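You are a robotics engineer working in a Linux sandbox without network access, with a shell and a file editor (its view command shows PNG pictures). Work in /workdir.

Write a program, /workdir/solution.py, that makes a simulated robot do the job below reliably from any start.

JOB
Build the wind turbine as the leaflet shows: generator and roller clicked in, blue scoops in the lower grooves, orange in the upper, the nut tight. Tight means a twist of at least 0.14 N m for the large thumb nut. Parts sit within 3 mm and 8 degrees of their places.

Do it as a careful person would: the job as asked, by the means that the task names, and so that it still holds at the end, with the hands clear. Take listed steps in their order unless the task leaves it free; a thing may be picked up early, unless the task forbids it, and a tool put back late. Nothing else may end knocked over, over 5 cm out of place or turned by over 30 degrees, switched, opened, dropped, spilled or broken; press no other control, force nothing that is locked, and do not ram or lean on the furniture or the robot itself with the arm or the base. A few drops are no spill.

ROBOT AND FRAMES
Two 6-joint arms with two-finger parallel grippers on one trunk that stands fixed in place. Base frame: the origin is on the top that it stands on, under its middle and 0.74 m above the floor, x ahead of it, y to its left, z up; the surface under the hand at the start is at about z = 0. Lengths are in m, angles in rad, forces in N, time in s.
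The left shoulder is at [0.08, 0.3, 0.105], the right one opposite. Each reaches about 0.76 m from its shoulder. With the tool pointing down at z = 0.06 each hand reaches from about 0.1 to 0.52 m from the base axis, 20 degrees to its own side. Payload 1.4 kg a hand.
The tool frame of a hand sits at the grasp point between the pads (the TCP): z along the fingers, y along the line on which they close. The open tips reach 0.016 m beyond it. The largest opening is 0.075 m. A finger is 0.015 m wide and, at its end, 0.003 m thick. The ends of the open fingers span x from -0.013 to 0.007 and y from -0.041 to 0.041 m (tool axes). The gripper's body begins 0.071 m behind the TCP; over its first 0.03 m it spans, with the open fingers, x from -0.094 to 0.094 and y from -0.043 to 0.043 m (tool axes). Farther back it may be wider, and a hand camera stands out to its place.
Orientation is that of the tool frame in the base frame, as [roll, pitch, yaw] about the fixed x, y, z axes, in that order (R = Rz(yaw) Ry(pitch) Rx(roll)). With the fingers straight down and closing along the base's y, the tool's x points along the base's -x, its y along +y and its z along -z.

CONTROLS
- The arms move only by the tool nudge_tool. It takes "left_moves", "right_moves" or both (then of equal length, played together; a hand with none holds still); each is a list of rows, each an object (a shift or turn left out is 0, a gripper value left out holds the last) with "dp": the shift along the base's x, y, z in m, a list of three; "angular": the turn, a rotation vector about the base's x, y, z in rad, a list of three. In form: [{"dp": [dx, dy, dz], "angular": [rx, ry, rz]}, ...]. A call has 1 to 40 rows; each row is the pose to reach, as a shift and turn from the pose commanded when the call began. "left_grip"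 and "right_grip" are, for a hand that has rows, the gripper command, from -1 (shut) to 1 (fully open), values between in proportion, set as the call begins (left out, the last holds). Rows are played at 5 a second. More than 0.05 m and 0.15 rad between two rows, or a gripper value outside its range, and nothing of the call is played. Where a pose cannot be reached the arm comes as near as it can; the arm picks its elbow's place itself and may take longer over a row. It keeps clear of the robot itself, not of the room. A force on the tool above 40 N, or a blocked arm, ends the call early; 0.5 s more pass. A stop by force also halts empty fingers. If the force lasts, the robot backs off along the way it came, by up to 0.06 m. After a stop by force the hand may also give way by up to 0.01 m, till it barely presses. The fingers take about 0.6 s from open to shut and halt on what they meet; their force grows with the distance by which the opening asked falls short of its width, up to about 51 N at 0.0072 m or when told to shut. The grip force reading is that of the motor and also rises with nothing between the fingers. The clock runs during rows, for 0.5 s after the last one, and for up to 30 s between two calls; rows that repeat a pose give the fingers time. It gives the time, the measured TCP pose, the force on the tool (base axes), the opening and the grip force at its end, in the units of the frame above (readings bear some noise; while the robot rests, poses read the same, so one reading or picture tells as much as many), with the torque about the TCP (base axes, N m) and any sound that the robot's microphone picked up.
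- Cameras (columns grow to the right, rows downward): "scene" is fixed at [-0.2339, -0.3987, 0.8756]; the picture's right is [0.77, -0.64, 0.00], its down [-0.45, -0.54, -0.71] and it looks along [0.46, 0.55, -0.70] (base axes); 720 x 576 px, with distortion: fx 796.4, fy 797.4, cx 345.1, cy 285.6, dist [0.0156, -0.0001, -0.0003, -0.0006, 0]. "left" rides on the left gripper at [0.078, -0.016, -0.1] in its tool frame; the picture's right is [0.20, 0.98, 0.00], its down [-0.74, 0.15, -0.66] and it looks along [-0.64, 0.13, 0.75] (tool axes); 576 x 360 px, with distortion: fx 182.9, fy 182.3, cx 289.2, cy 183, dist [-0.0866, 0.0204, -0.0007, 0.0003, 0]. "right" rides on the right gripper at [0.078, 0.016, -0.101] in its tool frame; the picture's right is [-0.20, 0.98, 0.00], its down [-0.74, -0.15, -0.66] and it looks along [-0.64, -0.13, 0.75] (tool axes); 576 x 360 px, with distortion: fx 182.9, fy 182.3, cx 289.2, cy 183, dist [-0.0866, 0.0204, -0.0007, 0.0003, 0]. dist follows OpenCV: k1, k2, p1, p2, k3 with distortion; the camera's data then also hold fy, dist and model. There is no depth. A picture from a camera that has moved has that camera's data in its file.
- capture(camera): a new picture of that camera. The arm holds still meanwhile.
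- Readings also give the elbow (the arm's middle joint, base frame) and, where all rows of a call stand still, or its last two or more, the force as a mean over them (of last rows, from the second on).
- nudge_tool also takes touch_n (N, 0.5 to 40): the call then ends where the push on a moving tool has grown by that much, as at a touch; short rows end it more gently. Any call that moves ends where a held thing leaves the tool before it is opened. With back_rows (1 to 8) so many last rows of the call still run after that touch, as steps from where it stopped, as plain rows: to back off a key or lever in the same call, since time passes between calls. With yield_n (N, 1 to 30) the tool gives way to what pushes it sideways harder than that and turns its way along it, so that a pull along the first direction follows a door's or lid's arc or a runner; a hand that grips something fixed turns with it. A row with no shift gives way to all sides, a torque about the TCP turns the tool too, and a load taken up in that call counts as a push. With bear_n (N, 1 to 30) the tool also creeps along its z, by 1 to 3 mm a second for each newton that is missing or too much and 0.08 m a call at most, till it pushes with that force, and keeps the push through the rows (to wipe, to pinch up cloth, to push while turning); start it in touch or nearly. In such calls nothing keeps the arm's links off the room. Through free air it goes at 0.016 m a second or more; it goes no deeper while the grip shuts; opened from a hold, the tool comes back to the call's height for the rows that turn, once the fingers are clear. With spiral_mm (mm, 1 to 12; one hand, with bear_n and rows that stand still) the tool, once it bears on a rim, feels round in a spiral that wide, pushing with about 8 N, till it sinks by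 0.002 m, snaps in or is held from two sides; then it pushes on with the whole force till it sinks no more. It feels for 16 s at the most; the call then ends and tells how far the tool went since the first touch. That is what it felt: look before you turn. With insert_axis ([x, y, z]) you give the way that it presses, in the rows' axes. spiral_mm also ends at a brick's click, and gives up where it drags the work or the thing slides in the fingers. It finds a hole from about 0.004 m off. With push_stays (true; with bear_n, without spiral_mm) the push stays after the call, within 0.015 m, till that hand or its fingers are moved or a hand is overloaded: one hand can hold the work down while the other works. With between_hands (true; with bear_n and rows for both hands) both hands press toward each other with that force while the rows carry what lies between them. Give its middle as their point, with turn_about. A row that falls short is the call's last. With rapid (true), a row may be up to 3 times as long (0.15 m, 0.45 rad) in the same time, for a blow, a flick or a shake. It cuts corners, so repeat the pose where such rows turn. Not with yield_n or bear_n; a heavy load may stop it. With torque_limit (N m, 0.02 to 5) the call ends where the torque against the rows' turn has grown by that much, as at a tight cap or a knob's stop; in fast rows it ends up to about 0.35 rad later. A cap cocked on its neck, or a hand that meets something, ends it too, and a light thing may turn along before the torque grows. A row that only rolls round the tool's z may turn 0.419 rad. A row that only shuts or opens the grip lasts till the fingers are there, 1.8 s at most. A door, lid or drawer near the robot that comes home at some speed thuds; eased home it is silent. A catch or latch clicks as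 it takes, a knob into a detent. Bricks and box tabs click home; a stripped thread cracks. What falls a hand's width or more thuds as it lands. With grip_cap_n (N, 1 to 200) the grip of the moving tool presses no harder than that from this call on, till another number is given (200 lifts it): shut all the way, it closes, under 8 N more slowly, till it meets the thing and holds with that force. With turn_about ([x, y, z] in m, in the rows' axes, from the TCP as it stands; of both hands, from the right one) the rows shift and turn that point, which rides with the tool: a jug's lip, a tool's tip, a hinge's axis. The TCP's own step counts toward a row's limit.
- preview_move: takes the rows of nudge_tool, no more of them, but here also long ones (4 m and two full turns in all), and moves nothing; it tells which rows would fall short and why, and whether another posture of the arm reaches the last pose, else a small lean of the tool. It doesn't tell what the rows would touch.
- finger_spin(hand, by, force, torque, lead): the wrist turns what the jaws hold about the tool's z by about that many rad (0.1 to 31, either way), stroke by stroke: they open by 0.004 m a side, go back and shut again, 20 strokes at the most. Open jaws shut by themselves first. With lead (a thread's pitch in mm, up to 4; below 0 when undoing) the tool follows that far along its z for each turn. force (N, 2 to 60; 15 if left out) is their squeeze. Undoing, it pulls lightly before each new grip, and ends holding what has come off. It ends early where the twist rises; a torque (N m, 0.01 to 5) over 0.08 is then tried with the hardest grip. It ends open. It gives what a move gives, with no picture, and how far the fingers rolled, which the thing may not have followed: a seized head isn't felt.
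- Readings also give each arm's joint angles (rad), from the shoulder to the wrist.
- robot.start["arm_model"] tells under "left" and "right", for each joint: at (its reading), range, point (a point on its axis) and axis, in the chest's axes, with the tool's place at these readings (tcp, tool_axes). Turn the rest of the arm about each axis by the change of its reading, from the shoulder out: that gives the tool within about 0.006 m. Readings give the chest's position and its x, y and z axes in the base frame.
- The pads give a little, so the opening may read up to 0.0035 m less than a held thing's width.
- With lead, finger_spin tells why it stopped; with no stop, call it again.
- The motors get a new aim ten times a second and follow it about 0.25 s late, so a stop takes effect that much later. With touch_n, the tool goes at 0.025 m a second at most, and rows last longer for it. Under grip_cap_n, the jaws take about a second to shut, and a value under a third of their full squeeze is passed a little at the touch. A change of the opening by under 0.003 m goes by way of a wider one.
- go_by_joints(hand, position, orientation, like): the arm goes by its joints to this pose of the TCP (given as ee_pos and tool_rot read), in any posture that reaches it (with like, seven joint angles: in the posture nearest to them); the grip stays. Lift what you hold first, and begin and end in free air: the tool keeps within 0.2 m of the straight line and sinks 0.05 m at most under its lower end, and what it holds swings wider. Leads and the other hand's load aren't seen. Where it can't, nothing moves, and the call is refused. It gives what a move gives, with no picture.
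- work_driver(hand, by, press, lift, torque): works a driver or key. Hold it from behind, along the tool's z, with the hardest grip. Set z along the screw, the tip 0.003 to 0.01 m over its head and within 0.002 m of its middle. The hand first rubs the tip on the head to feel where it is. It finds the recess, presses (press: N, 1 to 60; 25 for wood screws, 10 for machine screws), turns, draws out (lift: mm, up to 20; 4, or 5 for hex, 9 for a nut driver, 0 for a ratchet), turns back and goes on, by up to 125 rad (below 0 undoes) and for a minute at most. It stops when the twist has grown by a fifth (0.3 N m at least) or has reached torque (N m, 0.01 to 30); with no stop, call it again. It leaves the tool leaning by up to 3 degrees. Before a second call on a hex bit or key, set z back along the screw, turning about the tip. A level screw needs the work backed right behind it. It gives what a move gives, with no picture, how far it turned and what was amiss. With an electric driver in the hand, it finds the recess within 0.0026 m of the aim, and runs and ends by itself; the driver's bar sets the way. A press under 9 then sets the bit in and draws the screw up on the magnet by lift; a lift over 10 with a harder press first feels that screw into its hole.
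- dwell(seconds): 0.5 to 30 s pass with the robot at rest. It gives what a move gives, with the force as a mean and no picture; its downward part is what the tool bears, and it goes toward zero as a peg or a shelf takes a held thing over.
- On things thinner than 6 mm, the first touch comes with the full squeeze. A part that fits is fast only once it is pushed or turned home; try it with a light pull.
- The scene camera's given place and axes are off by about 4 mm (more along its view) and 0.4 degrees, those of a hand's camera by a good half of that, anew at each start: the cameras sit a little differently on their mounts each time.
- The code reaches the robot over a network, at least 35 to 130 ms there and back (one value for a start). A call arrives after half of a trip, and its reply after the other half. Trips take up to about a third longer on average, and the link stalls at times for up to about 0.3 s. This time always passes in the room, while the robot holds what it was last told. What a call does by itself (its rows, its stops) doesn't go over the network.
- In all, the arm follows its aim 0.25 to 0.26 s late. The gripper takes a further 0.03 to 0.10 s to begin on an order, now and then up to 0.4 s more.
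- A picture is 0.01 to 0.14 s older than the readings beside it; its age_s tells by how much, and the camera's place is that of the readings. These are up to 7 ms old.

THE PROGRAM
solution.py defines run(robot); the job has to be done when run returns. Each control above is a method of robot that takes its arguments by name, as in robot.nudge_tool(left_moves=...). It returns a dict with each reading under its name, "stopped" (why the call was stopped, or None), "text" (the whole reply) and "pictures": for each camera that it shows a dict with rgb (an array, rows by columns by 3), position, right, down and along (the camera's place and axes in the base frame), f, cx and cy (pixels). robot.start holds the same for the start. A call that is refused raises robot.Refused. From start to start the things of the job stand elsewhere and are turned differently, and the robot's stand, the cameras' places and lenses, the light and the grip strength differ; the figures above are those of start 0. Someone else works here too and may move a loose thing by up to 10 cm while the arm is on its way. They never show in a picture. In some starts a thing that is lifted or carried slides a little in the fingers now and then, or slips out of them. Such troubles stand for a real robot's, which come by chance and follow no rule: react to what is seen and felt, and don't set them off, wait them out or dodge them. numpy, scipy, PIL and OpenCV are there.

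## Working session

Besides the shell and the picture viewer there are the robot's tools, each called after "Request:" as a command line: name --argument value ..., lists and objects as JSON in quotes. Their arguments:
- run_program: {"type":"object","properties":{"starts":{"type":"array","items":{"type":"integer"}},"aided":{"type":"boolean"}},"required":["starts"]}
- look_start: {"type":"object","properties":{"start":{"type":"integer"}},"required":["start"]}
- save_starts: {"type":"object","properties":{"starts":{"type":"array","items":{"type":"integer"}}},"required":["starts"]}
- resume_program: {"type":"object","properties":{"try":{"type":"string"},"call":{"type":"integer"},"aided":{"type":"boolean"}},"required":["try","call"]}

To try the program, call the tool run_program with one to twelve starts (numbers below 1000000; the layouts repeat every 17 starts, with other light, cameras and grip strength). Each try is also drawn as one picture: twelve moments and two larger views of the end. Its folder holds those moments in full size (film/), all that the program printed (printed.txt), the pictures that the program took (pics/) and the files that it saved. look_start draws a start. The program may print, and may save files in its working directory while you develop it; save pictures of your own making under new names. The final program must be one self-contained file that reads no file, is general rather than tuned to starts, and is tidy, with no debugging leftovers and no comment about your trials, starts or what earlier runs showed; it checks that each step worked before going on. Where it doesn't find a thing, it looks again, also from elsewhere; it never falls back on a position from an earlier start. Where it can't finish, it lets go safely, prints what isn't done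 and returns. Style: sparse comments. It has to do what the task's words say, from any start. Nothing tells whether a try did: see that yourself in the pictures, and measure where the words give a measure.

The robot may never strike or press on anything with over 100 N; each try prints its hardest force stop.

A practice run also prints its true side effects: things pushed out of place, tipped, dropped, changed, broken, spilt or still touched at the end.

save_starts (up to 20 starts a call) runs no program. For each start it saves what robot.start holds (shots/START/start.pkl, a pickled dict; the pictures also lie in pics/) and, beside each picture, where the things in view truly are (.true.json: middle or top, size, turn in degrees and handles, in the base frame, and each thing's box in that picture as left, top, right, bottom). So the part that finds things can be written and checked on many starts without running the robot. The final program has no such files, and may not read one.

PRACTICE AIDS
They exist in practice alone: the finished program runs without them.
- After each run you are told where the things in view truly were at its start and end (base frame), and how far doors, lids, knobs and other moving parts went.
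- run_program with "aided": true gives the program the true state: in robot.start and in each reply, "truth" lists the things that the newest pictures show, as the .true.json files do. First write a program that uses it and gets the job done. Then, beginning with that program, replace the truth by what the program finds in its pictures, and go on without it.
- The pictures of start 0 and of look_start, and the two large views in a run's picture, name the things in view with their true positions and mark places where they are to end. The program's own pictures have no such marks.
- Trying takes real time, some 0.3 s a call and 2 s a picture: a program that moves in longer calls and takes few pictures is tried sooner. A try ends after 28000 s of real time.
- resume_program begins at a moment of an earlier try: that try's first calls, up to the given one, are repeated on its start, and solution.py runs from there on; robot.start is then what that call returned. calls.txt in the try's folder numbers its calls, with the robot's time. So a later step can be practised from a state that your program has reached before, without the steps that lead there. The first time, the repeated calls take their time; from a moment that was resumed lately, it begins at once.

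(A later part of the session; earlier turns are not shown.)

Request:
resume_program --try "037_start26" --call 736 --aided true

```text
start 26: the program crashed; ended at 992 s after 70 calls; force stops 0; side effects: none; picture: runs/041_start26/film.png
truly, at the start (base frame, m): ball bearing middle [0.045, -0.144, 0.004], turned -17.0 degrees; drive wheel middle [0.301, 0.207, 0.007], turned 81.0 degrees; rotor plate middle [0.201, -0.018, 0.028], turned -133.0 degrees; blue scoop middle [0.184, -0.154, 0.026], turned -151.0 degrees; blue scoop middle [0.43, 0.15, 0.026], turned 175.0 degrees; blue scoop middle [0.371, -0.174, 0.026], turned -178.0 degrees; rotor plate middle [0.471, 0.041, 0.028], turned -95.0 degrees; orange scoop middle [0.255, -0.19, 0.026], turned -43.0 degrees; orange scoop middle [0.431, -0.159, 0.026], turned -163.0 degrees; orange scoop middle [0.324, -0.267, 0.026], turned 76.0 degrees; rotor disc middle [0.462, 0.359, 0.007], turned 175.0 degrees; generator middle [0.203, 0.192, 0.018], turned -117.0 degrees; drive roller middle [0.447, -0.216, 0.006], turned 164.0 degrees; large thumb nut middle [0.355, -0.078, 0.008], turned 43.0 degrees; bumper middle [0.395, -0.305, 0.007], turned -90.0 degrees; axle keeper middle [0.395, -0.36, 0.005], turned -90.0 degrees
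truly, at the end (base frame, m): rotor plate middle [0.345, 0.075, 0.142], turned -153.0 degrees; blue scoop middle [0.357, 0.046, 0.087], turned -86.0 degrees; blue scoop middle [0.315, 0.08, 0.087], turned 154.0 degrees; rotor plate middle [0.345, 0.075, 0.086], turned -85.0 degrees; orange scoop middle [0.376, 0.066, 0.143], turned -33.0 degrees; orange scoop middle [0.323, 0.054, 0.143], turned -154.0 degrees; orange scoop middle [0.338, 0.105, 0.143], turned 89.0 degrees; rotor disc middle [0.462, 0.359, 0.007], turned 175.0 degrees; generator middle [0.345, 0.04, 0.034], turned -165.0 degrees; wheel axle middle [0.285, -0.41, 0.022], turned -90.0 degrees; wheel axle middle [0.285, -0.33, 0.022], turned -90.0 degrees; turbine leaflet middle [0.651, 0.069, 0.133], turned -89.0 degrees; axle keeper middle [0.395, -0.42, 0.005], turned -90.0 degrees; axle keeper middle [0.395, -0.36, 0.005], turned -90.0 degrees; buggy chassis middle [0.455, -0.61, 0.028], turned -90.0 degrees; bumper middle [0.395, -0.305, 0.007], turned -90.0 degrees
askew 10.750239048584993 1.4917133370871891
   sink 3.0 -0.6 1.9 2.9 3.4 -0.2 3.0 3.0 2.9 3.7 3.0
[752] orange trued off -0.3 -0.2 1 | err -0.3 -1.6 0.3 | foot 117 tilt 1 (0.1) | F 6.7 -2.2 3.7
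[753] orange trued off -0.3 -0.2 1 | err -0.3 -1 0.3 | foot 116 tilt 2 (0.1) | F 3.6 0.6 1.9
[754] orange trued off -0.3 -0.2 1 | err 0.8 -0.5 0.3 | foot 117 tilt 2 (0.1) | F 4.8 -2.8 2.4
  [760 t931.4] look (767, 980) 1.6s ODD generator(3.2 -2.1 0.1)
let go orange False [-0.33  0.52  1.37 -0.4   0.54  0.28]
askew 3.4688726693585012 3.8533620493336604
  [762 t939.2] look (264, 372) 0.8s ODD blue(3.7 0.4 0.2 -2.5)
   sink 3.4 3.6 3.0 2.7 2.9 2.4 2.6 3.8 3.7 1.9 2.7 2.2 3.0 3.6
[779] orange trued off -0.6 -0.4 1.3 | err -3.7 -0.4 0.5 | foot 116 tilt 3 (0.8) | F 3.9 -1.2 3.9
  [785 t959.2] look (656, 811) 1.6s ODD generator(3.2 -2.1 0.1) blue(3.7 0.4 0.2 -2.5)
let go orange False [-0.31  0.42  1.36 -0.22  0.53 -1.37]
askew 7.25664792944766 4.667733695928071
   sink 3.2 4.1 3.4 3.3 3.6 2.8 3.1 3.4 2.7 2.4 2.5 2.9 2.7
[804] orange trued off -0.6 -0.2 0.9 | err -0.4 -0.7 0.2 | foot 116 tilt 2 (0.4) | F -3.7 6.1 -0.7
Traceback (most recent call last):
  File "solution.py", line 7, in run
    st.square_tier();tell(cell,part)
    ~~~~~~~~~~~~~~^^
  File "/workdir/dev/i_job.py", line 421, in square_tier
    self.check()
    ~~~~~~~~~~^^
  File "/workdir/dev/i_job.py", line 387, in check
    arm.slide(arm.tool.world.raised(rise), 0.03)
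    ~~~~~~~~~^^^^^^^^^^^^^^^^^^^^^^^^^^^^^^^^^^^
  File "/workdir/dev/f_arm.py", line 100, in slide
    goal, lag = inverse(self.hand, self.aim_for(pose)), np.clip(self.lag(), -1.6 * self.slack, 1.6 * self.slack)
                                   ~~~~~~~~~~~~^^^^^^
  File "/workdir/dev/f_arm.py", line 92, in aim_for
    raise Setback('a pose is out of reach')
f_arm.Setback: a pose is out of reach
```

```bash
cd /workdir && ls && wc -l dev/*.py && cat solution.py && cat build.py && cat stub.py
```

```text
build.py
dev
dev_029
dev_035
dev_036
dev_037
dev_old
pics
runs
shots
solution.py
start0
stub.py
tmp
   166 dev/a_core.py
   223 dev/b_shapes.py
   272 dev/c_vision.py
    96 dev/d_body.py
   160 dev/e_find.py
   254 dev/f_arm.py
   192 dev/g_cell.py
   140 dev/h_plan.py
   485 dev/i_job.py
    29 dev/x_ba.py
   121 dev/x_dev.py
    56 dev/x_fake.py
    34 dev/x_probe.py
     8 dev/x_sheet.py
    47 dev/x_util.py
  2283 total
import sys
sys.path.insert(0, '/workdir/dev')
from x_dev import *
def run(robot):
    cell=load(robot,'037_start26/state_s12');part=cell.fitted.pop();st=Step(cell,*LEAFLET[11]);cell.fitted.append(part)
    st.part,st.seat=part,st.seats[0]
    st.square_tier();tell(cell,part)
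"""Joins the layers into one file without the debugging lines."""
import re,sys,ast,glob
src=''
for f in sorted(glob.glob('/workdir/dev/[a-i]_*.py')):
    src+=re.sub(r'^from [a-i]_\w+ import \*\n','',open(f).read())
L=[l for l in src.split('\n') if not re.match(r'\s*(debug|note)\(',l) and not l.startswith('debug = note')]
out=[]
ind=lambda l:len(l)-len(l.lstrip())
for i,l in enumerate(L):
    if l.rstrip().endswith(':') and l.strip().startswith('if ') and (not L[i+1].strip() or ind(L[i+1])<=ind(l)): sys.exit('empty if: '+l)
    out.append(l)
src='\n'.join(out);ast.parse(src)
assert 'debug' not in src and 'note(' not in src
open(sys.argv[1] if len(sys.argv)>1 else '/workdir/solution.py','w').write(src);print(len(out),'lines; longest',max(map(len,out)))
import sys
sys.path.insert(0, '/workdir/dev')
from x_dev import devrun
def run(robot):
    devrun(robot)
```

```bash
cd /workdir && cat dev/i_job.py
```

```text
from h_plan import *


# ---------------------------------------------------------- handling parts

WIDE = (10, 5, 3, 2)


def grip_motions(part):
    """How a held part can move, one a column: along the pads, across them, up; sway, pitch, and spin about its axis."""
    axes = np.array([np.cross((0, 1, 0), part.state.R[:, 2]), (0, 1, 0), part.state.R[:, 2]])
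    pivots = np.outer((1, 1, 0), PINCH - part.state.p)
    return np.hstack([np.vstack([axes.T, 0 * axes]) * MM, twists_about(pivots, axes) * DEG])


def grip_doubt(part, *deviations):
    """Covariance of a held part from the standard deviations of those motions in mm and degrees."""
    A = grip_motions(part) * deviations
    return A @ A.T


def notice_shift(cell, views, things, guesses, wide):
    """Moves the first of the things, which carries the others, if their edges show much better somewhere else."""
    part, before, belief = things[0], things[0].state, cell.belief

    def refit(state, cov):
        part.state = state
        outlines = Belief().assume(part, cov).fit(cell.sightings(views, things), (5, 3, 2))
        return sum(o.evidence for o in outlines), agrees(outlines, None, 0.6), part.state

    least = refit(before, belief.cov[belief.slots[part], belief.slots[part]] + wide / 100)[0]
    evidence, fits, state = max((refit(guess, wide) for guess in guesses), key=lambda result: result[0])
    part.state = before
    shifted = fits and evidence > 1.3 * least + 1
    if shifted:
        debug('slid', part.kind, round(least, 1), round(evidence, 1), state.minus(before) / np.repeat([MM, DEG], 3))
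        part.state = state
        belief.loosen(part, wide)
    return shifted


def observe(arm, reaches=(5, 3, 2), scene=False):
    """Looks with the hand's camera, and with the scene's if asked; gives the things that are not where expected."""
    views, part = [arm.cell.view(arm)] + ([arm.cell.view()] if scene else []), arm.held
    if part and part.kind != 'bearing':
        slides = [part.state.shifted(-drop * MM * arm.tool.world.R[2]) for drop in (0, 3, 6)]
        notice_shift(arm.cell, views[:1], [part], slides, grip_doubt(part, 0.8, 0.3, 4, 1, 2.5, 4))
    return arm.cell.look(*views, reaches=reaches)


def take_over(arm, part, grasp):
    """The pads centre the part and line it up with themselves; along them it stays where it stood."""
    cell, motions = arm.cell, grip_motions(Node(grasp.inv()))
    keep = motions @ np.diag([0.5 if part.kind in SCOOPS else 1, 0, 1, 0, 1, 1]) @ np.linalg.inv(motions)
    cell.belief.attach(part, arm.tool, keep)
    part.state = seated(part.kind, grasp).inv().plus(keep @ part.state.minus(grasp.inv()))
    deviations = (1.2, 0.5, 1.3, 1.5, 1.3, 5) if part.kind in SCOOPS else (0.8, 0.4, 0.7, 1, 1, 3)
    cell.belief.loosen(part, grip_doubt(part, *deviations))
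    cell.loose.remove(part)
    arm.held, arm.held_gap = part, arm.gap


def between_pads(arm, kind):
    return max(HOLDS[kind].width - 3.5, 1.3) < arm.gap / MM < HOLDS[kind].width + 4.5


def pick(arm, part, grasp):
    cell, planned, gap = arm.cell, part.world, open_gap(part.kind)
    hover = (planned @ grasp).raised(hover_height(part.kind))
    if arm.gap > max(gap, 0.044):
        arm.grip(max(gap, 0.04))
    higher = [hover.raised(dz) for dz in np.arange(1, 6) * 0.01]
    arm.travel([hover, *itertools.takewhile(lambda pose: arm.can_take(pose, 8 * MM, gap), higher)][-1])
    arm.grip(gap)
    cell.belief.loosen(part, doubt(3, 0, 0, 15))
    observe(arm, WIDE, scene=True)
    moved = part.world.minus(planned)
    if part not in cell.loose or norm(moved[:3]) > 8 * MM or abs(moved[5]) > 12 * DEG:
        raise Setback(f'the {part.kind} is not where it was')
    if not arm.would_go((part.world @ grasp).shifted(-4 * MM * unit(part.world.p))):
        arm.shun()
        raise Setback(f'the {part.kind} is too near the robot for this grasp')
    arm.slide((part.world @ grasp).raised(hover_height(part.kind)), 0.05)
    arm.slide((part.world @ grasp).raised(6 * MM), 0.025)
    if part not in observe(arm):
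        arm.sink(PINCH, (part.world @ grasp)(PINCH) + 0.6 * MM * UP)
        arm.play([arm.aim] * 6, 0, grip_cap_n=HOLDS[part.kind].squeeze)
        debug('closed', (arm.tool.world.inv() @ part.world).minus(grasp.inv())[:3] / MM, 'gap', round(arm.gap / MM, 1))
    if not between_pads(arm, part.kind):
        arm.grip(gap)
        arm.slide(hover, 0.04)
        arm.shun()
        raise Setback(f'the fingers missed the {part.kind}')
    take_over(arm, part, grasp)
    arm.slide(arm.tool.world.raised(0.02), 0.04)
    observe(arm, WIDE)


def set_down(arm, poses=None):
    cell, part = arm.cell, arm.held
    poses = poses or standing(part.kind, free_spots(cell, part.kind, part))
    costs, turn = table_efforts(arm, part, poses, [part.state.inv()])
    if np.isinf(costs.min(initial=np.inf)):
        raise Setback(f'there is no room to put down the {part.kind}')
    pose = poses[costs.argmin()] @ turns(part.kind)[turn[costs.argmin(), 0]]
    arm.travel(pose.raised(0.02) @ part.state.inv())
    observe(arm, scene=True)
    arm.slide(pose.raised(6 * MM) @ part.state.inv(), 0.02)
    arm.sink(part.state.p, pose.p - 4 * MM * UP, 4 * MM, press=2)
    part.state, part.parent, arm.held = upright(part.world.p * (1, 1, 0), part.world.yaw), None, None
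    cell.loose.append(part)
    cell.belief.assume(part, doubt(3, yaw=10))
    arm.grip(open_gap(part.kind))
    arm.slide(arm.tool.world.raised(hover_height(part.kind) + 0.01), 0.03)
    observe(arm)


def fetch(cell, kind, holds, own_costs, fitting_costs):
    """Gets a part of this kind into the building hand, held so that it can be fitted."""
    builder, helper = cell.arms
    for _ in range(3):
        cell.search(kind)
        plan = plan_fetch(cell, kind, holds, own_costs, fitting_costs)
        if np.isinf(plan.cost):
            cell.loose.remove(plan.part)
            raise Setback(f'there is no way to grasp the {kind}')
        debug('plan', kind, round(plan.cost, 1), plan.arm.hand, (plan.part.world.p[:2] / MM).round(), 'tilt', round(np.arccos(-plan.grasp.R[2, 2]) / DEG), 'arc', round(heading(plan.grasp((0.004, 0, 0.016))) / DEG), 'spot', plan.spot and (plan.spot.p / MM).round())
        cell.make_way_for(plan.arm)
        if plan.arm is helper and helper.surveys < 2:
            cell.survey(helper, lambda: helper.surveys >= 2)
            continue
        try:
            pick(plan.arm, plan.part, plan.grasp)
        except cell.robot.Refused:
            plan.arm.shun()
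            raise
        if plan.spot is None:
            return
        set_down(plan.arm, [plan.spot])
    raise Setback(f'the {kind} could not be brought within reach')


# ---------------------------------------------------------------- building

SOCKET, SHAFT_TOP, THREAD_TOP, PITCH = (0.035, 0, 0), 0.198, 0.192, 0.00125
IDLE_TWIST, TIGHT_TWIST, PLATE_PLAY = 0.1, 0.33, 3.3 * DEG
# The leaflet's steps: kind, height of the part's foot (mm), and the turn of its tier (degrees).
LEAFLET = (('generator', 16), ('roller', 42), ('bearing', 37), ('wheel', 45), ('plate', 58), *[('blue', 61)] * 3,
           ('plate', 114, 60), *[('orange', 117, 60)] * 3, ('disc', 170), ('nut', 184))
# Where a part is tried next if it comes down on the rim: along the pads and across them (mm).
SEARCH = ((0, 0), (-1.2, 0), (1.2, 0), (-0.5, -1.1), (0.5, 1.1), (-1, 1.1), (1, -1.1), (0, 0), (-2.3, -0.5), (2.3, 0.5),
          (-2.3, 0.8), (2.3, -0.8))
CLICKERS, SLIDERS = ('generator', 'roller'), ('bearing', 'wheel')


class Step:
    """Fits one part."""

    def __init__(self, cell, kind, height, yaw=0):
        self.cell, self.arm, self.kind, self.yaw = cell, cell.arms[0], kind, yaw * DEG
        self.seat, self.part, self.grasp, self.threaded, self.tight = None, None, None, False, False
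        if kind in SCOOPS:
            plate = [part for part in cell.fitted if part.kind == 'plate'][-1]
            grooves, self.depth = [Node(turn @ GROOVE, plate) for turn in turns('plate')], GROOVE_DEPTH
            self.seats = [g for g in grooves if all(norm(g.world.p - part.world.p) > 0.01 for part in cell.fitted)]
            return
        parent, pose, self.depth = cell.base, upright(height * MM * UP, self.yaw), SHAFT_TOP - height * MM
        if kind == 'generator':
            pose, self.depth = pose.shifted(SOCKET), 5 * MM
        elif kind == 'roller':
            parent, pose, self.depth = cell.fitted[0], pose.raised(-LEAFLET[0][1] * MM), 9 * MM
        self.seats = [Node(pose @ turn, parent) for turn in turns(kind)]

    def efforts(self, holds, slack=0.5):
        """The effort of fitting with each grasp (rows) at each seat (columns)."""
        rises = (self.depth - 0.07 if self.kind in SLIDERS else 0, self.depth + 0.012)
        poses = [seat.world @ grasp for grasp in holds for seat in self.seats]
        obstacles = [thing for thing in self.cell.obstacles() if thing is not self.part]
        return effort(self.arm, poses, rises, obstacles, release_gap(self.kind), slack).reshape(len(holds), -1)

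    def over(self, height):
        """The tool's pose that holds the part this high over its seat."""
        return self.seat.world.raised(height) @ (self.arm.held.state.inv() if self.arm.held else self.grasp)

    def offset(self):
        return self.arm.held.world.p - self.seat.world.p

    def allow_spin(self):
        """A plate spins freely on the shaft, so any touch may turn it."""
        if self.kind in SCOOPS:
            self.cell.belief.loosen(self.seat.parent, doubt(0.1, 0, 0, 3))

    def plate_has_spun(self):
        cell, plate = self.cell, self.seat.parent
        guesses = [plate.state @ upright((0, 0, 0), yaw) for yaw in np.arange(-60, 60, 10) * DEG]
        tier = [plate] + [part for part in cell.fitted if part.parent is plate]
        return notice_shift(cell, [cell.view(self.arm)], tier, guesses, doubt(0.01, yaw=8))

    def approach(self):
        """Carries the part to the easiest of its seats; a scoop stops a little outside the rotor."""
        arm = self.arm
        (costs,) = self.efforts([arm.held.state.inv()])
        if np.isinf(costs.min()):
            raise Setback(f'the {self.kind} sits badly in the fingers')
        self.seat = self.seats[sweep(costs)[0] if self.kind == 'nut' else costs.argmin()]
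        pose = self.over(self.depth + 0.012)
        aside = pose.shifted(0.012 * unit((self.seat.world.p - self.cell.base.world.p) * (1, 1, 0)))
        arm.travel(aside if self.kind in SCOOPS and arm.can_take(aside, 2 * MM) else pose)
        self.allow_spin()
        observe(arm, (8, 4, 2), scene=True)

    def enter(self):
        """Brings the part past the rim of its seat, feeling round if it comes down on it."""
        arm = self.arm
        dip = SHAFT_TOP - THREAD_TOP if self.kind == 'nut' else min(self.depth, 8 * MM)
        for along, across in SEARCH:
            shift = rot_z(arm.tool.world.yaw) @ (along, across, 0) * MM
            arm.slide(self.over(self.depth + 7 * MM).shifted(shift), 0.02)
            observe(arm)
            if self.offset()[2] < self.depth + 4.5 * MM or arm.held.world.lean > 1.5 * DEG:
                arm.slide(self.over(self.depth + 7 * MM).shifted(shift), 0.02)
            note(self, 'lined')
            arm.sink(arm.held.state.p, self.seat.world.p + shift + (self.depth - dip - 2 * MM) * UP, dip + 2 * MM)
            note(self, 'entered')
            if self.offset()[2] < self.depth - 0.6 * dip or self.clicked():
                return
            arm.slide(arm.tool.world.raised(6 * MM), 0.02)
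            self.cell.belief.loosen(arm.held, grip_doubt(arm.held, 0.3, 0.1, 0.5, 0.3, 1.5, 1))
            self.allow_spin()
        raise Setback(f'the {self.kind} did not go in')

    def lower(self):
        """Down the shaft as far as the hand can go."""
        arm = self.arm
        if self.kind in SLIDERS:
            heights = np.linspace(self.depth - 8 * MM, 0, 60)
            free = arm.clearance([arm.tool.angles_for(self.over(h)) for h in heights], [self.cell.base], 0.06)
            arm.slide(self.over(heights[np.argmax(np.r_[free[1:], 0] < 8 * MM)]), 0.04)
        else:
            arm.slide(self.over(min(6 * MM, self.offset()[2])), 0.04)
            arm.sink(arm.held.state.p, self.seat.world.p, self.depth, press=14)
        note(self, 'lowered')

    def misturn(self):
        return wrap(self.yaw - self.seat.parent.state.yaw, THIRDS[1])

    def true_up(self):
        """Turns the plate back to its place by the scoop that stands in it."""
        plate, off = self.seat.parent, self.misturn()
        steps = int(abs(off) / PLATE_PLAY)
        for _ in range(steps):
            before, plate.state = plate.state, plate.state @ upright((0, 0, 0), off / steps)
            if not self.arm.can_take(self.over(MM), 1.5 * MM, release_gap(self.kind)):
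                plate.state = before
                break
            self.arm.slide(self.over(MM), 0.01)
            note(self, 'trued')

    def bring_in(self):
        self.approach()
        if self.kind in SCOOPS and self.plate_has_spun():
            self.approach()
        self.part, self.threaded = self.arm.held, False
        # A part that slips out this close over its seat mostly drops into it; the next look tells.
        with contextlib.suppress(Slipped):
            self.enter()
            with contextlib.suppress(Setback):
                if self.kind == 'nut':
                    self.arm.play(self.stroke(self.part.state.inv()))
                elif self.kind in SCOOPS:
                    self.true_up()
                elif self.kind not in CLICKERS:
                    self.threaded = True
                    self.lower()

    def place(self):
        """Fetches the part and leaves it in its seat. One that won't go in is put down, to be taken anew."""
        cell, arm = self.cell, self.arm
        if not arm.held:
            costs, holds = zip(*grasps(self.kind))
            fitting = self.efforts([seated(self.kind, grasp) for grasp in holds], 1.5).min(1)
            fetch(cell, self.kind, holds, np.array(costs), fitting)
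        try:
            self.bring_in()
        except Setback:
            if arm.held:
                arm.shun()
                set_down(arm)
            raise
        rest = THREAD_TOP - self.seat.state.p[2] if self.kind == 'nut' else 0
        self.part.state, self.part.parent, arm.held = self.seat.state.raised(rest), self.seat.parent, None
        cell.fitted.append(self.part)
        self.let_go()

    def let_go(self):
        """Opens the fingers; round a scoop they ease first, or it springs back and kicks the plate round."""
        if self.kind in SCOOPS:
            self.arm.grip(0, 2)
        self.arm.grip(release_gap(self.kind))
        self.cell.belief.assume(self.part, self.play_in_seat())
        self.allow_spin()

    def play_in_seat(self):
        return doubt(0.4, 1.5, 2, 5) if self.kind in SCOOPS else doubt(0.2, 1.5, 0.3, 5)

    def clicked(self):
        return self.kind in CLICKERS and self.cell.clicks > CLICKERS.index(self.kind)

    def regrip(self, squeeze):
        """Shuts the fingers on the placed part, if it is there."""
        self.arm.grip(0, squeeze)
        if not between_pads(self.arm, self.kind):
            self.arm.grip(open_gap(self.kind))
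            self.arm.slide(self.arm.tool.world.raised(0.03), 0.03)
            self.disown()

    def disown(self):
        """Counts the part as loose again, so that it is sought and taken anew."""
        cell, part = self.cell, self.part
        part.state, part.parent = part.world, None
        cell.fitted.remove(part)
        cell.loose.append(part)
        cell.belief.assume(part, doubt(2, 3, 2, 8))
        observe(self.arm, WIDE, scene=True)
        raise Setback(f'the {self.kind} is not in its seat')

    def click_in(self):
        """Presses the part till it clicks, taking it a little higher each time."""
        arm = self.arm
        for _ in range(3):
            if self.clicked():
                return
            arm.slide(arm.tool.world.raised(2 * MM), 0.01)
            self.regrip(HOLDS[self.kind].squeeze)
            start = arm.aim
            for push in np.arange(2, 15, 2) * MM:
                if not self.clicked() and arm.force[2] < 26:
                    arm.play(arm.ramp(start.raised(-push), 0.01) + [start.raised(-push)])
            note(self, 'pressed')
            arm.play([arm.aim] + arm.ramp(start, 0.02) + [start], release_gap(self.kind))

    def stroke(self, grasp):
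        """Aims that turn the nut clockwise as far as the arm can follow."""
        seats = [self.seats[i] for i in sweep(self.efforts([grasp])[0])]
        yaws = np.unwrap([seat.world.yaw for seat in seats])
        axis = np.r_[self.seat.world.p[:2], self.part.world.p[2] - MM]
        return [self.arm.aim_for(upright(axis, yaw) @ grasp) for yaw in np.arange(yaws[0], yaws[-1] - 0.05, -0.13)]

    def screw_on(self):
        """Runs the nut down stroke by stroke and tightens it. Free strokes show the joints' own friction."""
        arm, nut, idle, firm = self.arm, self.part, [IDLE_TWIST], False
        for count in range(70):
            aims = self.stroke(grasp_pose(2 * MM * UP, 0, 35 * DEG))
            arm.play([arm.aim] * 2 + arm.ramp(min(aims, key=lambda aim: norm(aim.minus(arm.aim))), 0.05), 0.042)
            if self.tight:
                return
            arm.play([aim for aim in aims[::-1] if aim.minus(arm.aim)[5] > 0] + aims[:1])
            if firm or count % 5 == 0:
                self.cell.belief.loosen(nut, doubt(0, 1, 0, 0))
                observe(arm)
                note(self, 'stroke')
            self.regrip(40 if firm else 25)
            if firm:
                self.tight = self.tighten(aims, np.median(idle))
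            else:
                firm = bool(arm.play(aims, torque_limit=0.15)['stopped']) or arm.torque[2] > np.median(idle) + 0.12
                idle.append(arm.torque[2])
                nut.state = nut.state.raised(-PITCH * 0.13 * (len(aims) - 1) / (2 * np.pi))
        arm.grip(0.042)
        raise Setback('the nut did not get tight')

    def tighten(self, aims, idle):
        """Turns on in small steps till the twist, less the joints' own friction, is well over what is asked."""
        for before, after in zip(aims, aims[1:]):
            for share in (1 / 3, 2 / 3, 1):
                if self.arm.play([before.plus(share * after.minus(before))])['stopped']:
                    return False
                debug('twist', self.arm.torque[2], idle)
                if self.arm.torque[2] > idle + TIGHT_TWIST:
                    return True
        return False

    def check(self):
        """Draws the hand back and makes sure that the part shows in its seat."""
        arm, part = self.arm, self.part
        for rise in (hover_height(self.kind), 0.02):
            arm.slide(arm.tool.world.raised(rise), 0.03)
            if self.kind in SCOOPS:
                self.plate_has_spun()
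            odd = observe(arm, scene=True)
            off = part.state.minus(self.seat.state)
            debug('let go', part.kind, part in odd, off / np.repeat([MM, DEG], 3))
            shows = part not in odd and norm(off[:3]) < 2.5 * MM and norm(off[3:5]) < 7 * DEG
            if self.clicked() if self.kind in CLICKERS else shows:
                return
            self.cell.belief.assume(part, self.play_in_seat())
        debug('CHECK FAILED')
        if self.threaded or self.tight:
            part.state = self.seat.state
            print(f'The {self.kind} is on the shaft, but could not be seen to sit at its height.')
        else:
            self.disown()

    def square_tier(self):
        """Takes a tier's last scoop again for as long as its plate stands askew."""
        arm, (costs, holds) = self.arm, zip(*grasps(self.kind))
        for _ in range(3):
            efforts = self.efforts(holds)[:, 0] + costs
            debug('askew', self.misturn() / DEG, efforts.min())
            if abs(self.misturn()) < PLATE_PLAY or np.isinf(efforts.min()):
                break
            self.grasp = holds[efforts.argmin()]
            arm.travel(self.over(0.02))
            observe(arm)
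            arm.slide(self.over(0.015), 0.02)
            arm.sink(PINCH, self.over(MM)(PINCH))
            arm.grip(0, 10)
            if between_pads(arm, self.kind):
                self.true_up()
            self.let_go()
            self.check()
            arm.shun()
        if abs(self.misturn()) > 2 * PLATE_PLAY:
            print(f'The plate with the {self.kind} scoops is left turned by {abs(self.misturn()) / DEG:.0f} degrees.')

    def run(self):
        if self.part not in self.cell.fitted:
            self.place()
        if self.kind == 'nut':
            self.screw_on()
        elif self.kind in CLICKERS:
            self.click_in()
        self.check()
        if self.kind in SCOOPS and len(self.seats) == 1:
            self.square_tier()


def sweep(costs):
    """The numbers of the easy turns next to the easiest, in clockwise order."""
    easy, first, last = costs < costs.min() + 1.5, costs.argmin(), costs.argmin()
    while easy[(first + 1) % len(costs)] and first - last < 5:
        first += 1
    while easy[last - 1] and first - last < 10:
        last -= 1
    return np.arange(first, last - 1, -1) % len(costs)


def persist(cell, action, tries=6):
    for left in reversed(range(tries)):
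        try:
            if cell.arms[1].held:
                set_down(cell.arms[1])
            return action()
        except (Setback, cell.robot.Refused) as trouble:
            if not left:
                raise
            print(f'Trying again: {trouble}.')


def withdraw(cell):
    """Empties the hands, on a free spot or else on whatever is below, and takes them away."""
    for arm in cell.arms:
        with contextlib.suppress(Setback, cell.robot.Refused):
            if arm.held:
                set_down(arm)
        try:
            if arm.held:
                arm.play(arm.ramp(arm.aim.raised(-arm.held.world.p[2]), 0.025), touch_n=8)
                kind, arm.held = arm.held.kind, None
                arm.grip(open_gap(kind))
            cell.park(arm)
        except (Setback, cell.robot.Refused) as trouble:
            print(f'The {arm.hand} arm stays where it is: {trouble}.')


def run(robot):
    cell, done = Cell(robot), 0
    try:
        persist(cell, cell.explore, 2)
        for step in LEAFLET:
            persist(cell, Step(cell, *step).run)
            done += 1
    except (Setback, robot.Refused) as trouble:
        print(f'Stopped: {trouble}. Not fitted:', ', '.join(step[0] for step in LEAFLET[done:]))
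    withdraw(cell)
```

```bash
cd /workdir && cat dev/f_arm.py dev/g_cell.py
```

```text
from e_find import *


# ------------------------------------------------------------- moving arms

class Setback(Exception):
    """A step did not work out."""


class Slipped(Setback):
    """A part has left the fingers."""


WIDEST = 0.075


class Arm:
    def __init__(self, cell, hand):
        self.cell, self.hand, self.held, self.calibrated, self.surveys = cell, hand, None, False, 0
        self.parked, self.held_gap, self.goal, self.shunned = False, 0.0, None, []
        self.slack = np.array([2, 3.7, 4.5, 10, 11.5, 11.5]) * 1e-3
        self.aim = self.reading = self.pose_in(cell.robot.start)
        self.tool = Tool(hand, inverse(hand, self.reading))
        self.camera = Node(camera_mount(hand), self.tool)
        self.fingers = [Node(Pose(), self.tool, kind) for kind in ('finger+', 'finger-')]
        self.palm, self.links, self.fittings = Node(Pose(), self.tool, 'palm'), Node(Pose()), Node(Pose(), self.tool)
        cell.belief.assume(self.tool, np.diag(Tool.VARIANCE)).assume(self.camera, doubt(1.8, 2, 0.25, 0.25))
        self.read(cell.robot.start)

    def pose_in(self, reply):
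        return Pose(reply[self.hand + '_ee_pos'], Rotation.from_euler('xyz', reply[self.hand + '_tool_rot']).as_matrix())

    def read(self, reply):
        self.reading, self.gap = self.pose_in(reply), reply[self.hand + '_finger_gap']
        self.joints = list(reply[self.hand + '_joint angles'])
        self.force, self.torque = (np.array(reply[self.hand + key]) for key in ('_contact_force', '_wrist_torque'))
        self.cell.belief.fade(self.tool, self.tool.follow(inverse(self.hand, self.reading)), Tool.VARIANCE)
        for finger, side in zip(self.fingers, (1, -1)):
            finger.state = Pose((0, side * self.gap / 2, 0))
        self.links.state, self.links.shape = self.tool.seat, Shape(Balls(*link_balls(self.hand, self.tool.angles)))
        centres, radii = hand_balls(self.hand, round(self.gap / MM))
        behind = centres[:, 2] < -0.06
        self.fittings.shape = Shape(Balls(centres[behind], radii[behind] + 5 * MM))

    def rows(self, aims):
        steps = [aim.minus(self.aim) for aim in aims]
        return {self.hand + '_moves': [{'dp': step[:3].tolist(), 'angular': step[3:].tolist()} for step in steps]}

    def play(self, aims, gap=None, **options):
        """Sends the aims as rows; gives the last reply."""
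        aims = [row for start, aim in zip([self.aim, *aims], aims) for row in self.ramp(aim, 0.24, start)]
        self.parked = False
        if gap is not None:
            options[self.hand + '_grip'] = float(np.clip(2 * gap / WIDEST - 1, -1, 1))
        for first in range(0, len(aims), 40):
            batch = aims[first:first + 40]
            reply = self.cell.take(self.cell.robot.nudge_tool(**self.rows(batch), **options))
            if reply['stopped'] or 'out of reach' in reply['text']:
                self.aim = self.reading
                break
            self.aim = batch[-1]
        self.check_hold()
        return reply

    def inch(self, shift=(0, 0, 0)):
        """A tiny step to an absolute aim, which the arm keeps more closely than a row."""
        aim = self.aim.shifted(shift)
        reply = self.cell.take(self.cell.robot.go_by_joints(
            hand=self.hand, position=aim.p.tolist(), like=self.joints,
            orientation=Rotation.from_matrix(aim.R).as_euler('xyz').tolist()))
        self.aim = self.reading if reply['stopped'] else aim
        self.check_hold()

    def check_hold(self):
        if self.held and self.gap < max(self.held_gap - 5 * MM, 1.2 * MM):
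            kind, self.held = self.held.kind, None
            raise Slipped(f'the {kind} slipped out of the fingers')

    def ramp(self, aim, speed, start=None):
        """Aims along a straight line."""
        start = start or self.aim
        step = aim.minus(start)
        rows = int(max(norm(step[:3]) / (0.2 * speed), norm(step[3:]) / 0.14)) + 1
        return [start.plus(step * (i + 1) / rows) for i in range(rows)]

    def grip(self, gap, force=200):
        self.play([self.aim] * (3 if gap else 5), gap, grip_cap_n=force)

    def aim_for(self, pose):
        angles = self.tool.angles_for(pose)
        if self.tool.room(angles) < -0.02:
            raise Setback('a pose is out of reach')
        return self.tool.reading_at(angles)

    def lag(self):
        return inverse(self.hand, self.aim) - self.tool.q

    def slide(self, pose, speed=0.06):
        """A straight move. Each joint's aim leads by the slack that friction takes up."""
        goal, lag = inverse(self.hand, self.aim_for(pose)), np.clip(self.lag(), -1.6 * self.slack, 1.6 * self.slack)
        way = np.tanh((goal - self.tool.q) / 0.002)
        lead = lag + (self.slack * way - lag * np.abs(way)) * np.where(lag * np.sign(way) > self.slack / 2, 0.4, 1)
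        start, aim = (forward(self.hand, angles + lead)[0] for angles in (self.tool.q, goal))
        return self.play(self.ramp(aim, speed, start) + [aim])

    def sink(self, point, goal, steer_above=0.0, press=5.0):
        """Lowers a point of the tool to a goal by millimetres, steering as it goes. At a touch it eases off and ends."""
        forces, leads = [], []
        for count in range(25):
            miss = goal - self.tool.world(point)
            if miss[2] > -0.5 * MM:
                break
            self.inch(np.r_[np.clip(0.65 * miss[:2], -2 * MM, 2 * MM) * (-miss[2] > steer_above), -MM])
            forces.append(self.force[2])
            leads.append(self.aim.p - self.reading.p)
            strain = leads[-1] - np.median(leads[:4], axis=0)
            if count > 3 and (forces[-1] > max(forces[:4]) + press or norm(strain) > (1.5 + 0.4 * press) * MM):
                self.inch(-0.8 * strain)
                break
        debug('   sink', *forces)

    def rise(self):
        """Straight up over everything, leaning outward as the wrist demands."""
        pose, across = self.tool.world, self.tool.axes[1]
        lean = 0.5 + self.tool.angles[1:4].sum()
        self.slide(pose.plus(np.r_[max(0.265 - pose.p[2], 0) * UP, -max(lean, 0) * across]), 0.12)

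    def clearance(self, postures, obstacles, gap=None, load=None):
        """Least distance of the arm and its load from the obstacles in each posture."""
        hand, radii = hand_balls(self.hand, round((self.gap if gap is None else gap) / MM))
        if load is not None:
            hand, radii = np.vstack([hand, load]), np.r_[radii, np.zeros(len(load))]
        centres, own = [], []
        for angles in postures:
            links, link_radii = link_balls(self.hand, angles)
            balls = forward(self.hand, angles)[0](hand)
            own.append(np.min(Balls(links[:7], link_radii[:7] - 0.01).distance(balls) - radii))
            centres.append(np.vstack([links[3:], balls]))
        radii = np.tile(np.r_[link_radii[3:], radii], len(postures))
        centres = self.tool.seat(np.vstack(centres))
        distance = centres[:, 2] + np.where(radii < 5 * MM, 0.012, 0)
        for thing in obstacles:
            near = np.flatnonzero(norm(centres - thing.world(thing.shape.middle)) < thing.shape.size + radii + 0.05)
            for solid in thing.shape.solids if len(near) else ():
                distance[near] = np.minimum(distance[near], solid.distance(thing.world.local(centres[near])))
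        return np.minimum((distance - radii).reshape(len(postures), -1).min(1), own)

    def can_take(self, pose, margin, gap=None):
        angles = self.tool.angles_for(pose)
        return self.tool.room(angles) > 0.02 and self.clearance([angles], self.cell.obstacles(self), gap)[0] > margin

    def would_go(self, pose):
        """Whether the robot, which keeps well clear of itself, would go straight to this pose."""
        return 'fall short' not in self.cell.robot.preview_move(**self.rows([self.aim_for(pose)]))['text']

    def dislike(self, pose):
        """An added cost for poses like those at which something has gone wrong."""
        widths = (0.05, 0.05, 0.2, 0.45, 0.45, 0.45)
        return sum(5 * np.exp(-norm(pose.minus(other) / widths) ** 2) for other in self.shunned)

    def load(self):
        return self.held.state(skin(self.held.kind)) if self.held else None

    def posture(self, bearing, reach, height, tilt, swivel=0.0):
        spot = arm_root(self.hand) * (1, 1, 0) + polar(bearing, reach, height)
        return inverse(self.hand, Pose(spot, hand_rotation(bearing, tilt) @ rot_z(-swivel)))

    def route(self, goal):
        """Postures that lead to the goal clear of everything known."""
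        start, obstacles, load = self.tool.angles, self.cell.obstacles(self), self.load()
        ends = [self.tool.pose_at(angles) for angles in (start, goal)]
        at_ends = self.clearance([start, goal], obstacles, load=load)
        sides = []
        for angles, pose in zip((start, goal), ends):
            lifted = [self.tool.angles_for(pose.raised(dz)) for dz in (0.03, 0.07, 0.12)]
            lifted += [self.tool.angles_for(pose.shifted(polar(pose.yaw + a, 0.07, 0.03))) for a in np.arange(8) * np.pi / 4]
            lifted += [self.posture(angles[0], *stop, angles[5] * share) for stop in STOPS for share in (0, 1)]
            sides.append([q for q in lifted if self.tool.room(q) > 0.02])
        stops = [start, goal] + sides[0] + sides[1]
        lengths = cdist(stops * JOINT_WEIGHTS, stops * JOINT_WEIGHTS) + 0.03
        for margin, flare in ((0.025, 0.3), (0.012, 0.15)) if self.calibrated else ((0.05, 0.2), (0.03, 0.1)):
            costs, clear = lengths.copy(), set()
            while True:
                before = dijkstra(costs, indices=1, return_predecessors=True)[1]
                if before[0] < 0:
                    break
                path = [0]
                while path[-1] != 1:
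                    path.append(before[path[-1]])
                for i, j in set(zip(path, path[1:])) - clear:
                    between = np.linspace(stops[i], stops[j], int(lengths[i, j] / 0.008))
                    spots = np.array([self.tool.pose_at(angles).p for angles in between])
                    eased = [min(room, 0.7 * room) - MM + flare * np.maximum(norm(spots - end.p) - 0.025, 0)
                             for room, end in zip(at_ends, ends)]
                    if np.any(self.clearance(between, obstacles, load=load) < np.minimum(margin, np.minimum(*eased))):
                        costs[i, j] = costs[j, i] = np.inf
                        break
                    clear.add((i, j))
                else:
                    return [stops[i] for i in path]
        raise Setback('there is no free way for the arm')

    def leg(self, start, end):
        """Aims from one posture to another, the closer together the nearer the arm is to something."""
        shares = np.linspace(0, 1, int(norm((end - start) * JOINT_WEIGHTS) / 0.006) + 2)
        postures = start + shares[:, None] * (end - start)
        poses = [forward(self.hand, angles)[0] for angles in postures]
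        steps = np.array([later.minus(earlier) for earlier, later in zip(poses, poses[1:])])
        way = np.r_[0, np.cumsum(np.maximum(norm(steps[:, :3]), 0.3 * norm(steps[:, 3:])))]
        stride = np.clip(0.7 * self.clearance(postures, self.cell.obstacles(self), load=self.load()), 6 * MM, 0.04)
        stride[[0, -1]] = np.minimum(stride[[0, -1]], 0.02)
        stride = (stride + 0.35 * np.abs(way[:, None] - way)).min(1)
        rows = np.r_[0, np.cumsum(np.diff(way) / stride[1:])]
        shares = np.interp(np.linspace(0, rows[-1], int(rows[-1]) + 2)[1:], rows, shares)
        return [self.tool.reading_at(start + share * (end - start)) for share in shares]

    def go_to(self, posture):
        """Goes to a posture by a free way."""
        if self.tool.room(posture) < 0:
            raise Setback('a pose is out of reach')
        path = self.route(posture)
        aims = self.ramp(self.tool.reading_at(path[0]), 0.1)
        for start, end in zip(path, path[1:]):
            aims += self.leg(start, end)
        reply = self.play(aims + aims[-1:] * 2)
        if reply['stopped'] or norm(self.tool.world.p - self.tool.pose_at(posture).p) > 0.025:
            raise Setback(f'the {self.hand} arm stopped short')
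        self.slack += 0.1 * (np.abs(self.lag()) - self.slack) * (np.abs(path[-1] - path[-2]) > 0.05)

    def travel(self, pose):
        self.goal = pose
        try:
            self.go_to(self.tool.angles_for(pose))
        except Setback as trouble:
            if not isinstance(trouble, Slipped):
                self.shun()
            raise

    def shun(self):
        self.shunned.append(self.goal)


JOINT_WEIGHTS = np.array([0.35, 0.35, 0.3, 0.22, 0.2, 0.2])
STOPS = ((0.2, 0.14, 0.1), (0.24, 0.27, 0.5), (0.36, 0.28, 0.55), (0.33, 0.15, 0.25))


@functools.lru_cache(maxsize=None)
def skin(kind):
    """Points on a part's sides and bottom."""
    body = SHAPES[kind].solids[0]
    rings = [(solid, solid.radius, z) for solid in SHAPES[kind].solids[:2]
             for z in np.linspace(solid.z0, solid.z1, int((solid.z1 - solid.z0) / 0.01) + 2)]
    rings += [(body, radius, body.z0) for radius in np.arange(0.02, body.radius - 5 * MM, 0.01)]
    return np.vstack([polar(solid.arc(0.01), radius, z) for solid, radius, z in rings])
from f_arm import *


# ------------------------------------------------------------ the workplace

KIT = {'disc': 1, 'blue': 3, 'orange': 3, 'plate': 2, 'wheel': 1, 'generator': 1, 'nut': 1, 'roller': 1, 'bearing': 1}
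GOOD_MATCH = 0.5


class Cell:
    """What is known of the arms, the cameras and the things on the table."""

    def __init__(self, robot):
        self.robot, self.belief = robot, Belief()
        self.scene_camera = Node(camera_pose(robot.start['pictures']['scene']))
        self.belief.assume(self.scene_camera, doubt(3.5, 4.5, 0.3, 0.3))
        self.arms = [Arm(self, hand) for hand in SIDE]
        self.fixtures, self.bounds = [Node(Pose(), None, 'trunk')], [Node(Pose(), None, 'trunk margin')]
        self.base, self.loose, self.fitted, self.clicks = None, [], [], 0

    def take(self, reply):
        for arm in self.arms:
            arm.read(reply)
        return self.listen(reply)

    def listen(self, reply):
        for line in reply['text'].splitlines():
            if line.startswith('heard'):
                self.clicks += line.count('snap') - line.count('pop')
        return reply

    def things(self):
        return [self.base] * bool(self.base) + self.fitted + self.loose + [arm.held for arm in self.arms if arm.held]

    def obstacles(self, arm=None):
        """All that stands on the table and, if an arm is given, the other arm."""
        others = [node for other in self.arms if arm not in (None, other) for node in (other.links, other.fittings, *other.fingers)]
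        return self.fixtures + self.bounds + [self.base] * bool(self.base) + self.fitted + self.loose + others

    def scene(self, view):
        """All that may show in a view."""
        bodies = [node for arm in self.arms for node in (arm.links, arm.palm, *arm.fingers)]
        return self.fixtures + self.things() + bodies + [a.fittings for a in self.arms if a.camera is not view.node]

    def view(self, arm=None):
        name = arm.hand if arm else 'scene'
        return View(self.listen(self.robot.capture(camera=name))['pictures'][name], arm.camera if arm else self.scene_camera)

    def sightings(self, views, things):
        return [(view, things, self.scene(view)) for view in views]

    def update(self, views, reaches=(5, 3, 2)):
        """Brings the belief in line with the views; gives the outlines, and the things that are not where expected."""
        things, before = self.things(), self.belief.snapshot()
        outlines = self.belief.fit(self.sightings(views, things), reaches)
        odd = [thing for thing in things if not agrees(outlines, thing, 0.45)]
        if odd:
            self.belief.restore(before)
            outlines = self.belief.fit(self.sightings(views, [thing for thing in things if thing not in odd]), reaches)
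        for part in self.loose:
            self.belief.loosen(part, doubt(0.2, 0, 0, 2))
        return outlines, odd

    def look(self, *views, reaches=(5, 3, 2)):
        """Updates the belief, gives up loose parts that have gone, and seeks the missing ones."""
        odd = self.update(views, reaches)[1]
        for part in set(odd) & set(self.loose):
            again = Belief().assume(part, doubt(4, yaw=15)).fit(self.sightings(views, [part]), (6, 3, 2))
            self.belief.assume(part, doubt(2, yaw=8))
            if not agrees(again, part, 0.65):
                self.loose.remove(part)
        for view in views:
            self.seek(view)
        return odd

    def missing(self, kind):
        return KIT[kind] - sum(thing.kind == kind for thing in self.things())

    def seek(self, view):
        x, y, _ = self.base.world.p
        low, high = (-0.03, y - 0.46), (x + 0.36, y + 0.48)
        if view.node is not self.scene_camera:
            below = view.node.parent.world.p[:2]
            low, high = np.maximum(low, below - 0.3), np.minimum(high, below + 0.3)
        for kind in KIT:
            while self.missing(kind) and np.all(np.subtract(high, low) > 0.05):
                score, part = find(view, kind, self.scene(view), low, high)
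                if score < GOOD_MATCH or score < 0.8 and overlaps(part, self.bounds):
                    break
                self.add_loose(part, view)

    def add_loose(self, part, view):
        self.belief.forget_all_but(self.things(), KIT)
        self.loose.append(part)
        SHAPES['other kit'].solids[0].clearings.append(self.base.world.local(part.world.p)[:2])
        self.belief.assume(part, doubt(10, yaw=20)).fit([(view, [part], self.scene(view))], (2,))

    def find_base(self, view):
        score, base = find(view, 'base', self.scene(view), (0.1, -0.6), (0.65, 0.75))
        if score > 0.35:
            self.base = base
            self.fixtures.append(Node(Pose(), base, 'leaflets'))
            self.bounds += [Node(Pose(), base, kind) for kind in ('wall', 'other kit')]
            self.belief.assume(base, doubt(10, yaw=5)).fit([(view, [base], self.scene(view))], (4, 2))
            self.seek(view)

    def calibrate(self, arm, view):
        """The first match of a hand's view, which may be off by several degrees."""
        self.belief.fit([(view, arm.fingers, [arm.palm, *arm.fingers])], (6, 3, 2))
        before, results = self.belief.snapshot(), []
        for wrist in [(0, 0, 0), *itertools.product((-0.04, 0.04), repeat=3)]:
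            guess = np.zeros(len(self.belief.cov))
            guess[self.belief.slots[arm.tool]][3:6] = wrist
            outlines = self.belief.fit([(view, self.things(), self.scene(view))], (20, 10, 5, 3), guess)
            found, count = matched(outlines)
            agreeing = sum(o.count >= 15 and o.found > 0.7 * o.count for o in outlines)
            results.append((found / max(count, 1) * (agreeing >= 2), self.belief.snapshot()))
            self.belief.restore(before)
            if results[-1][0] > 0.75:
                break
        share, best = max(results, key=lambda result: result[0])
        if share > 0.6:
            self.belief.restore(best)
            arm.calibrated = True

    def lookouts(self, arm):
        """Postures from which the hand's camera sees the table, those that face the base first."""
        facing = heading(self.base.world.p - arm_root(arm.hand))
        for reach, height, tilt in ((0.2, 0.15, 0.1), (0.34, 0.15, 0.15), (0.27, 0.25, 0.45)):
            for turn in (0, -0.6, 0.6, -1.1, 1.1):
                posture = arm.posture(facing + turn * SIDE[arm.hand], reach, height, tilt, 0.4 * turn)
                if arm.tool.room(posture) > 0.02 and arm.clearance([posture], self.obstacles(arm))[0] > (0.02 if arm.calibrated else 0.04):
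                    yield posture

    def survey(self, arm, done):
        for posture in self.lookouts(arm):
            if done():
                return
            try:
                arm.go_to(posture)
            except Setback:
                continue
            self.look(self.view())
            view = self.view(arm)
            if not arm.calibrated:
                self.calibrate(arm, view)
            if arm.calibrated:
                self.look(view, reaches=(10, 5, 3, 2))
                arm.surveys += 1

    def park(self, arm):
        if not arm.parked:
            postures = [arm.posture(bearing * SIDE[arm.hand], 0.25, 0.2, 0.3) for bearing in (1.2, 0.9, 0.6, 0.3, 0)]
            arm.go_to(postures[np.minimum(arm.clearance(postures, self.obstacles(arm)), 0.05).argmax()])
            arm.parked = True

    def make_way_for(self, arm):
        self.park(self.arms[arm is self.arms[0]])

    def search(self, kind):
        """Looks round with one hand after the other till a loose part of this kind is known."""
        def known():
            return any(part.kind == kind for part in self.loose)

        if not known():
            self.look(self.view(self.arms[0]), self.view())
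        for arm in self.arms:
            if not known():
                self.make_way_for(arm)
                self.survey(arm, known)
        if not known():
            raise Setback(f'no {kind} is in sight')

    def complete(self):
        return not any(self.missing(kind) for kind in KIT)

    def explore(self):
        for arm in self.arms:
            arm.rise()
            arm.inch()
        self.find_base(self.view())
        for arm, turn in itertools.product(self.arms, (-0.5, 0.4)):
            if not self.base:
                arm.go_to(arm.posture(turn * SIDE[arm.hand], 0.26, 0.3, 0.6))
                self.find_base(self.view())
        if not self.base:
            raise Setback('the base is not in sight')
        self.arms.sort(key=lambda arm: norm(self.base.world.p - arm_root(arm.hand)))
        builder, helper = self.arms
        self.park(helper)
        self.look(self.view())
        self.survey(builder, lambda: builder.surveys >= 3 and self.complete())
```

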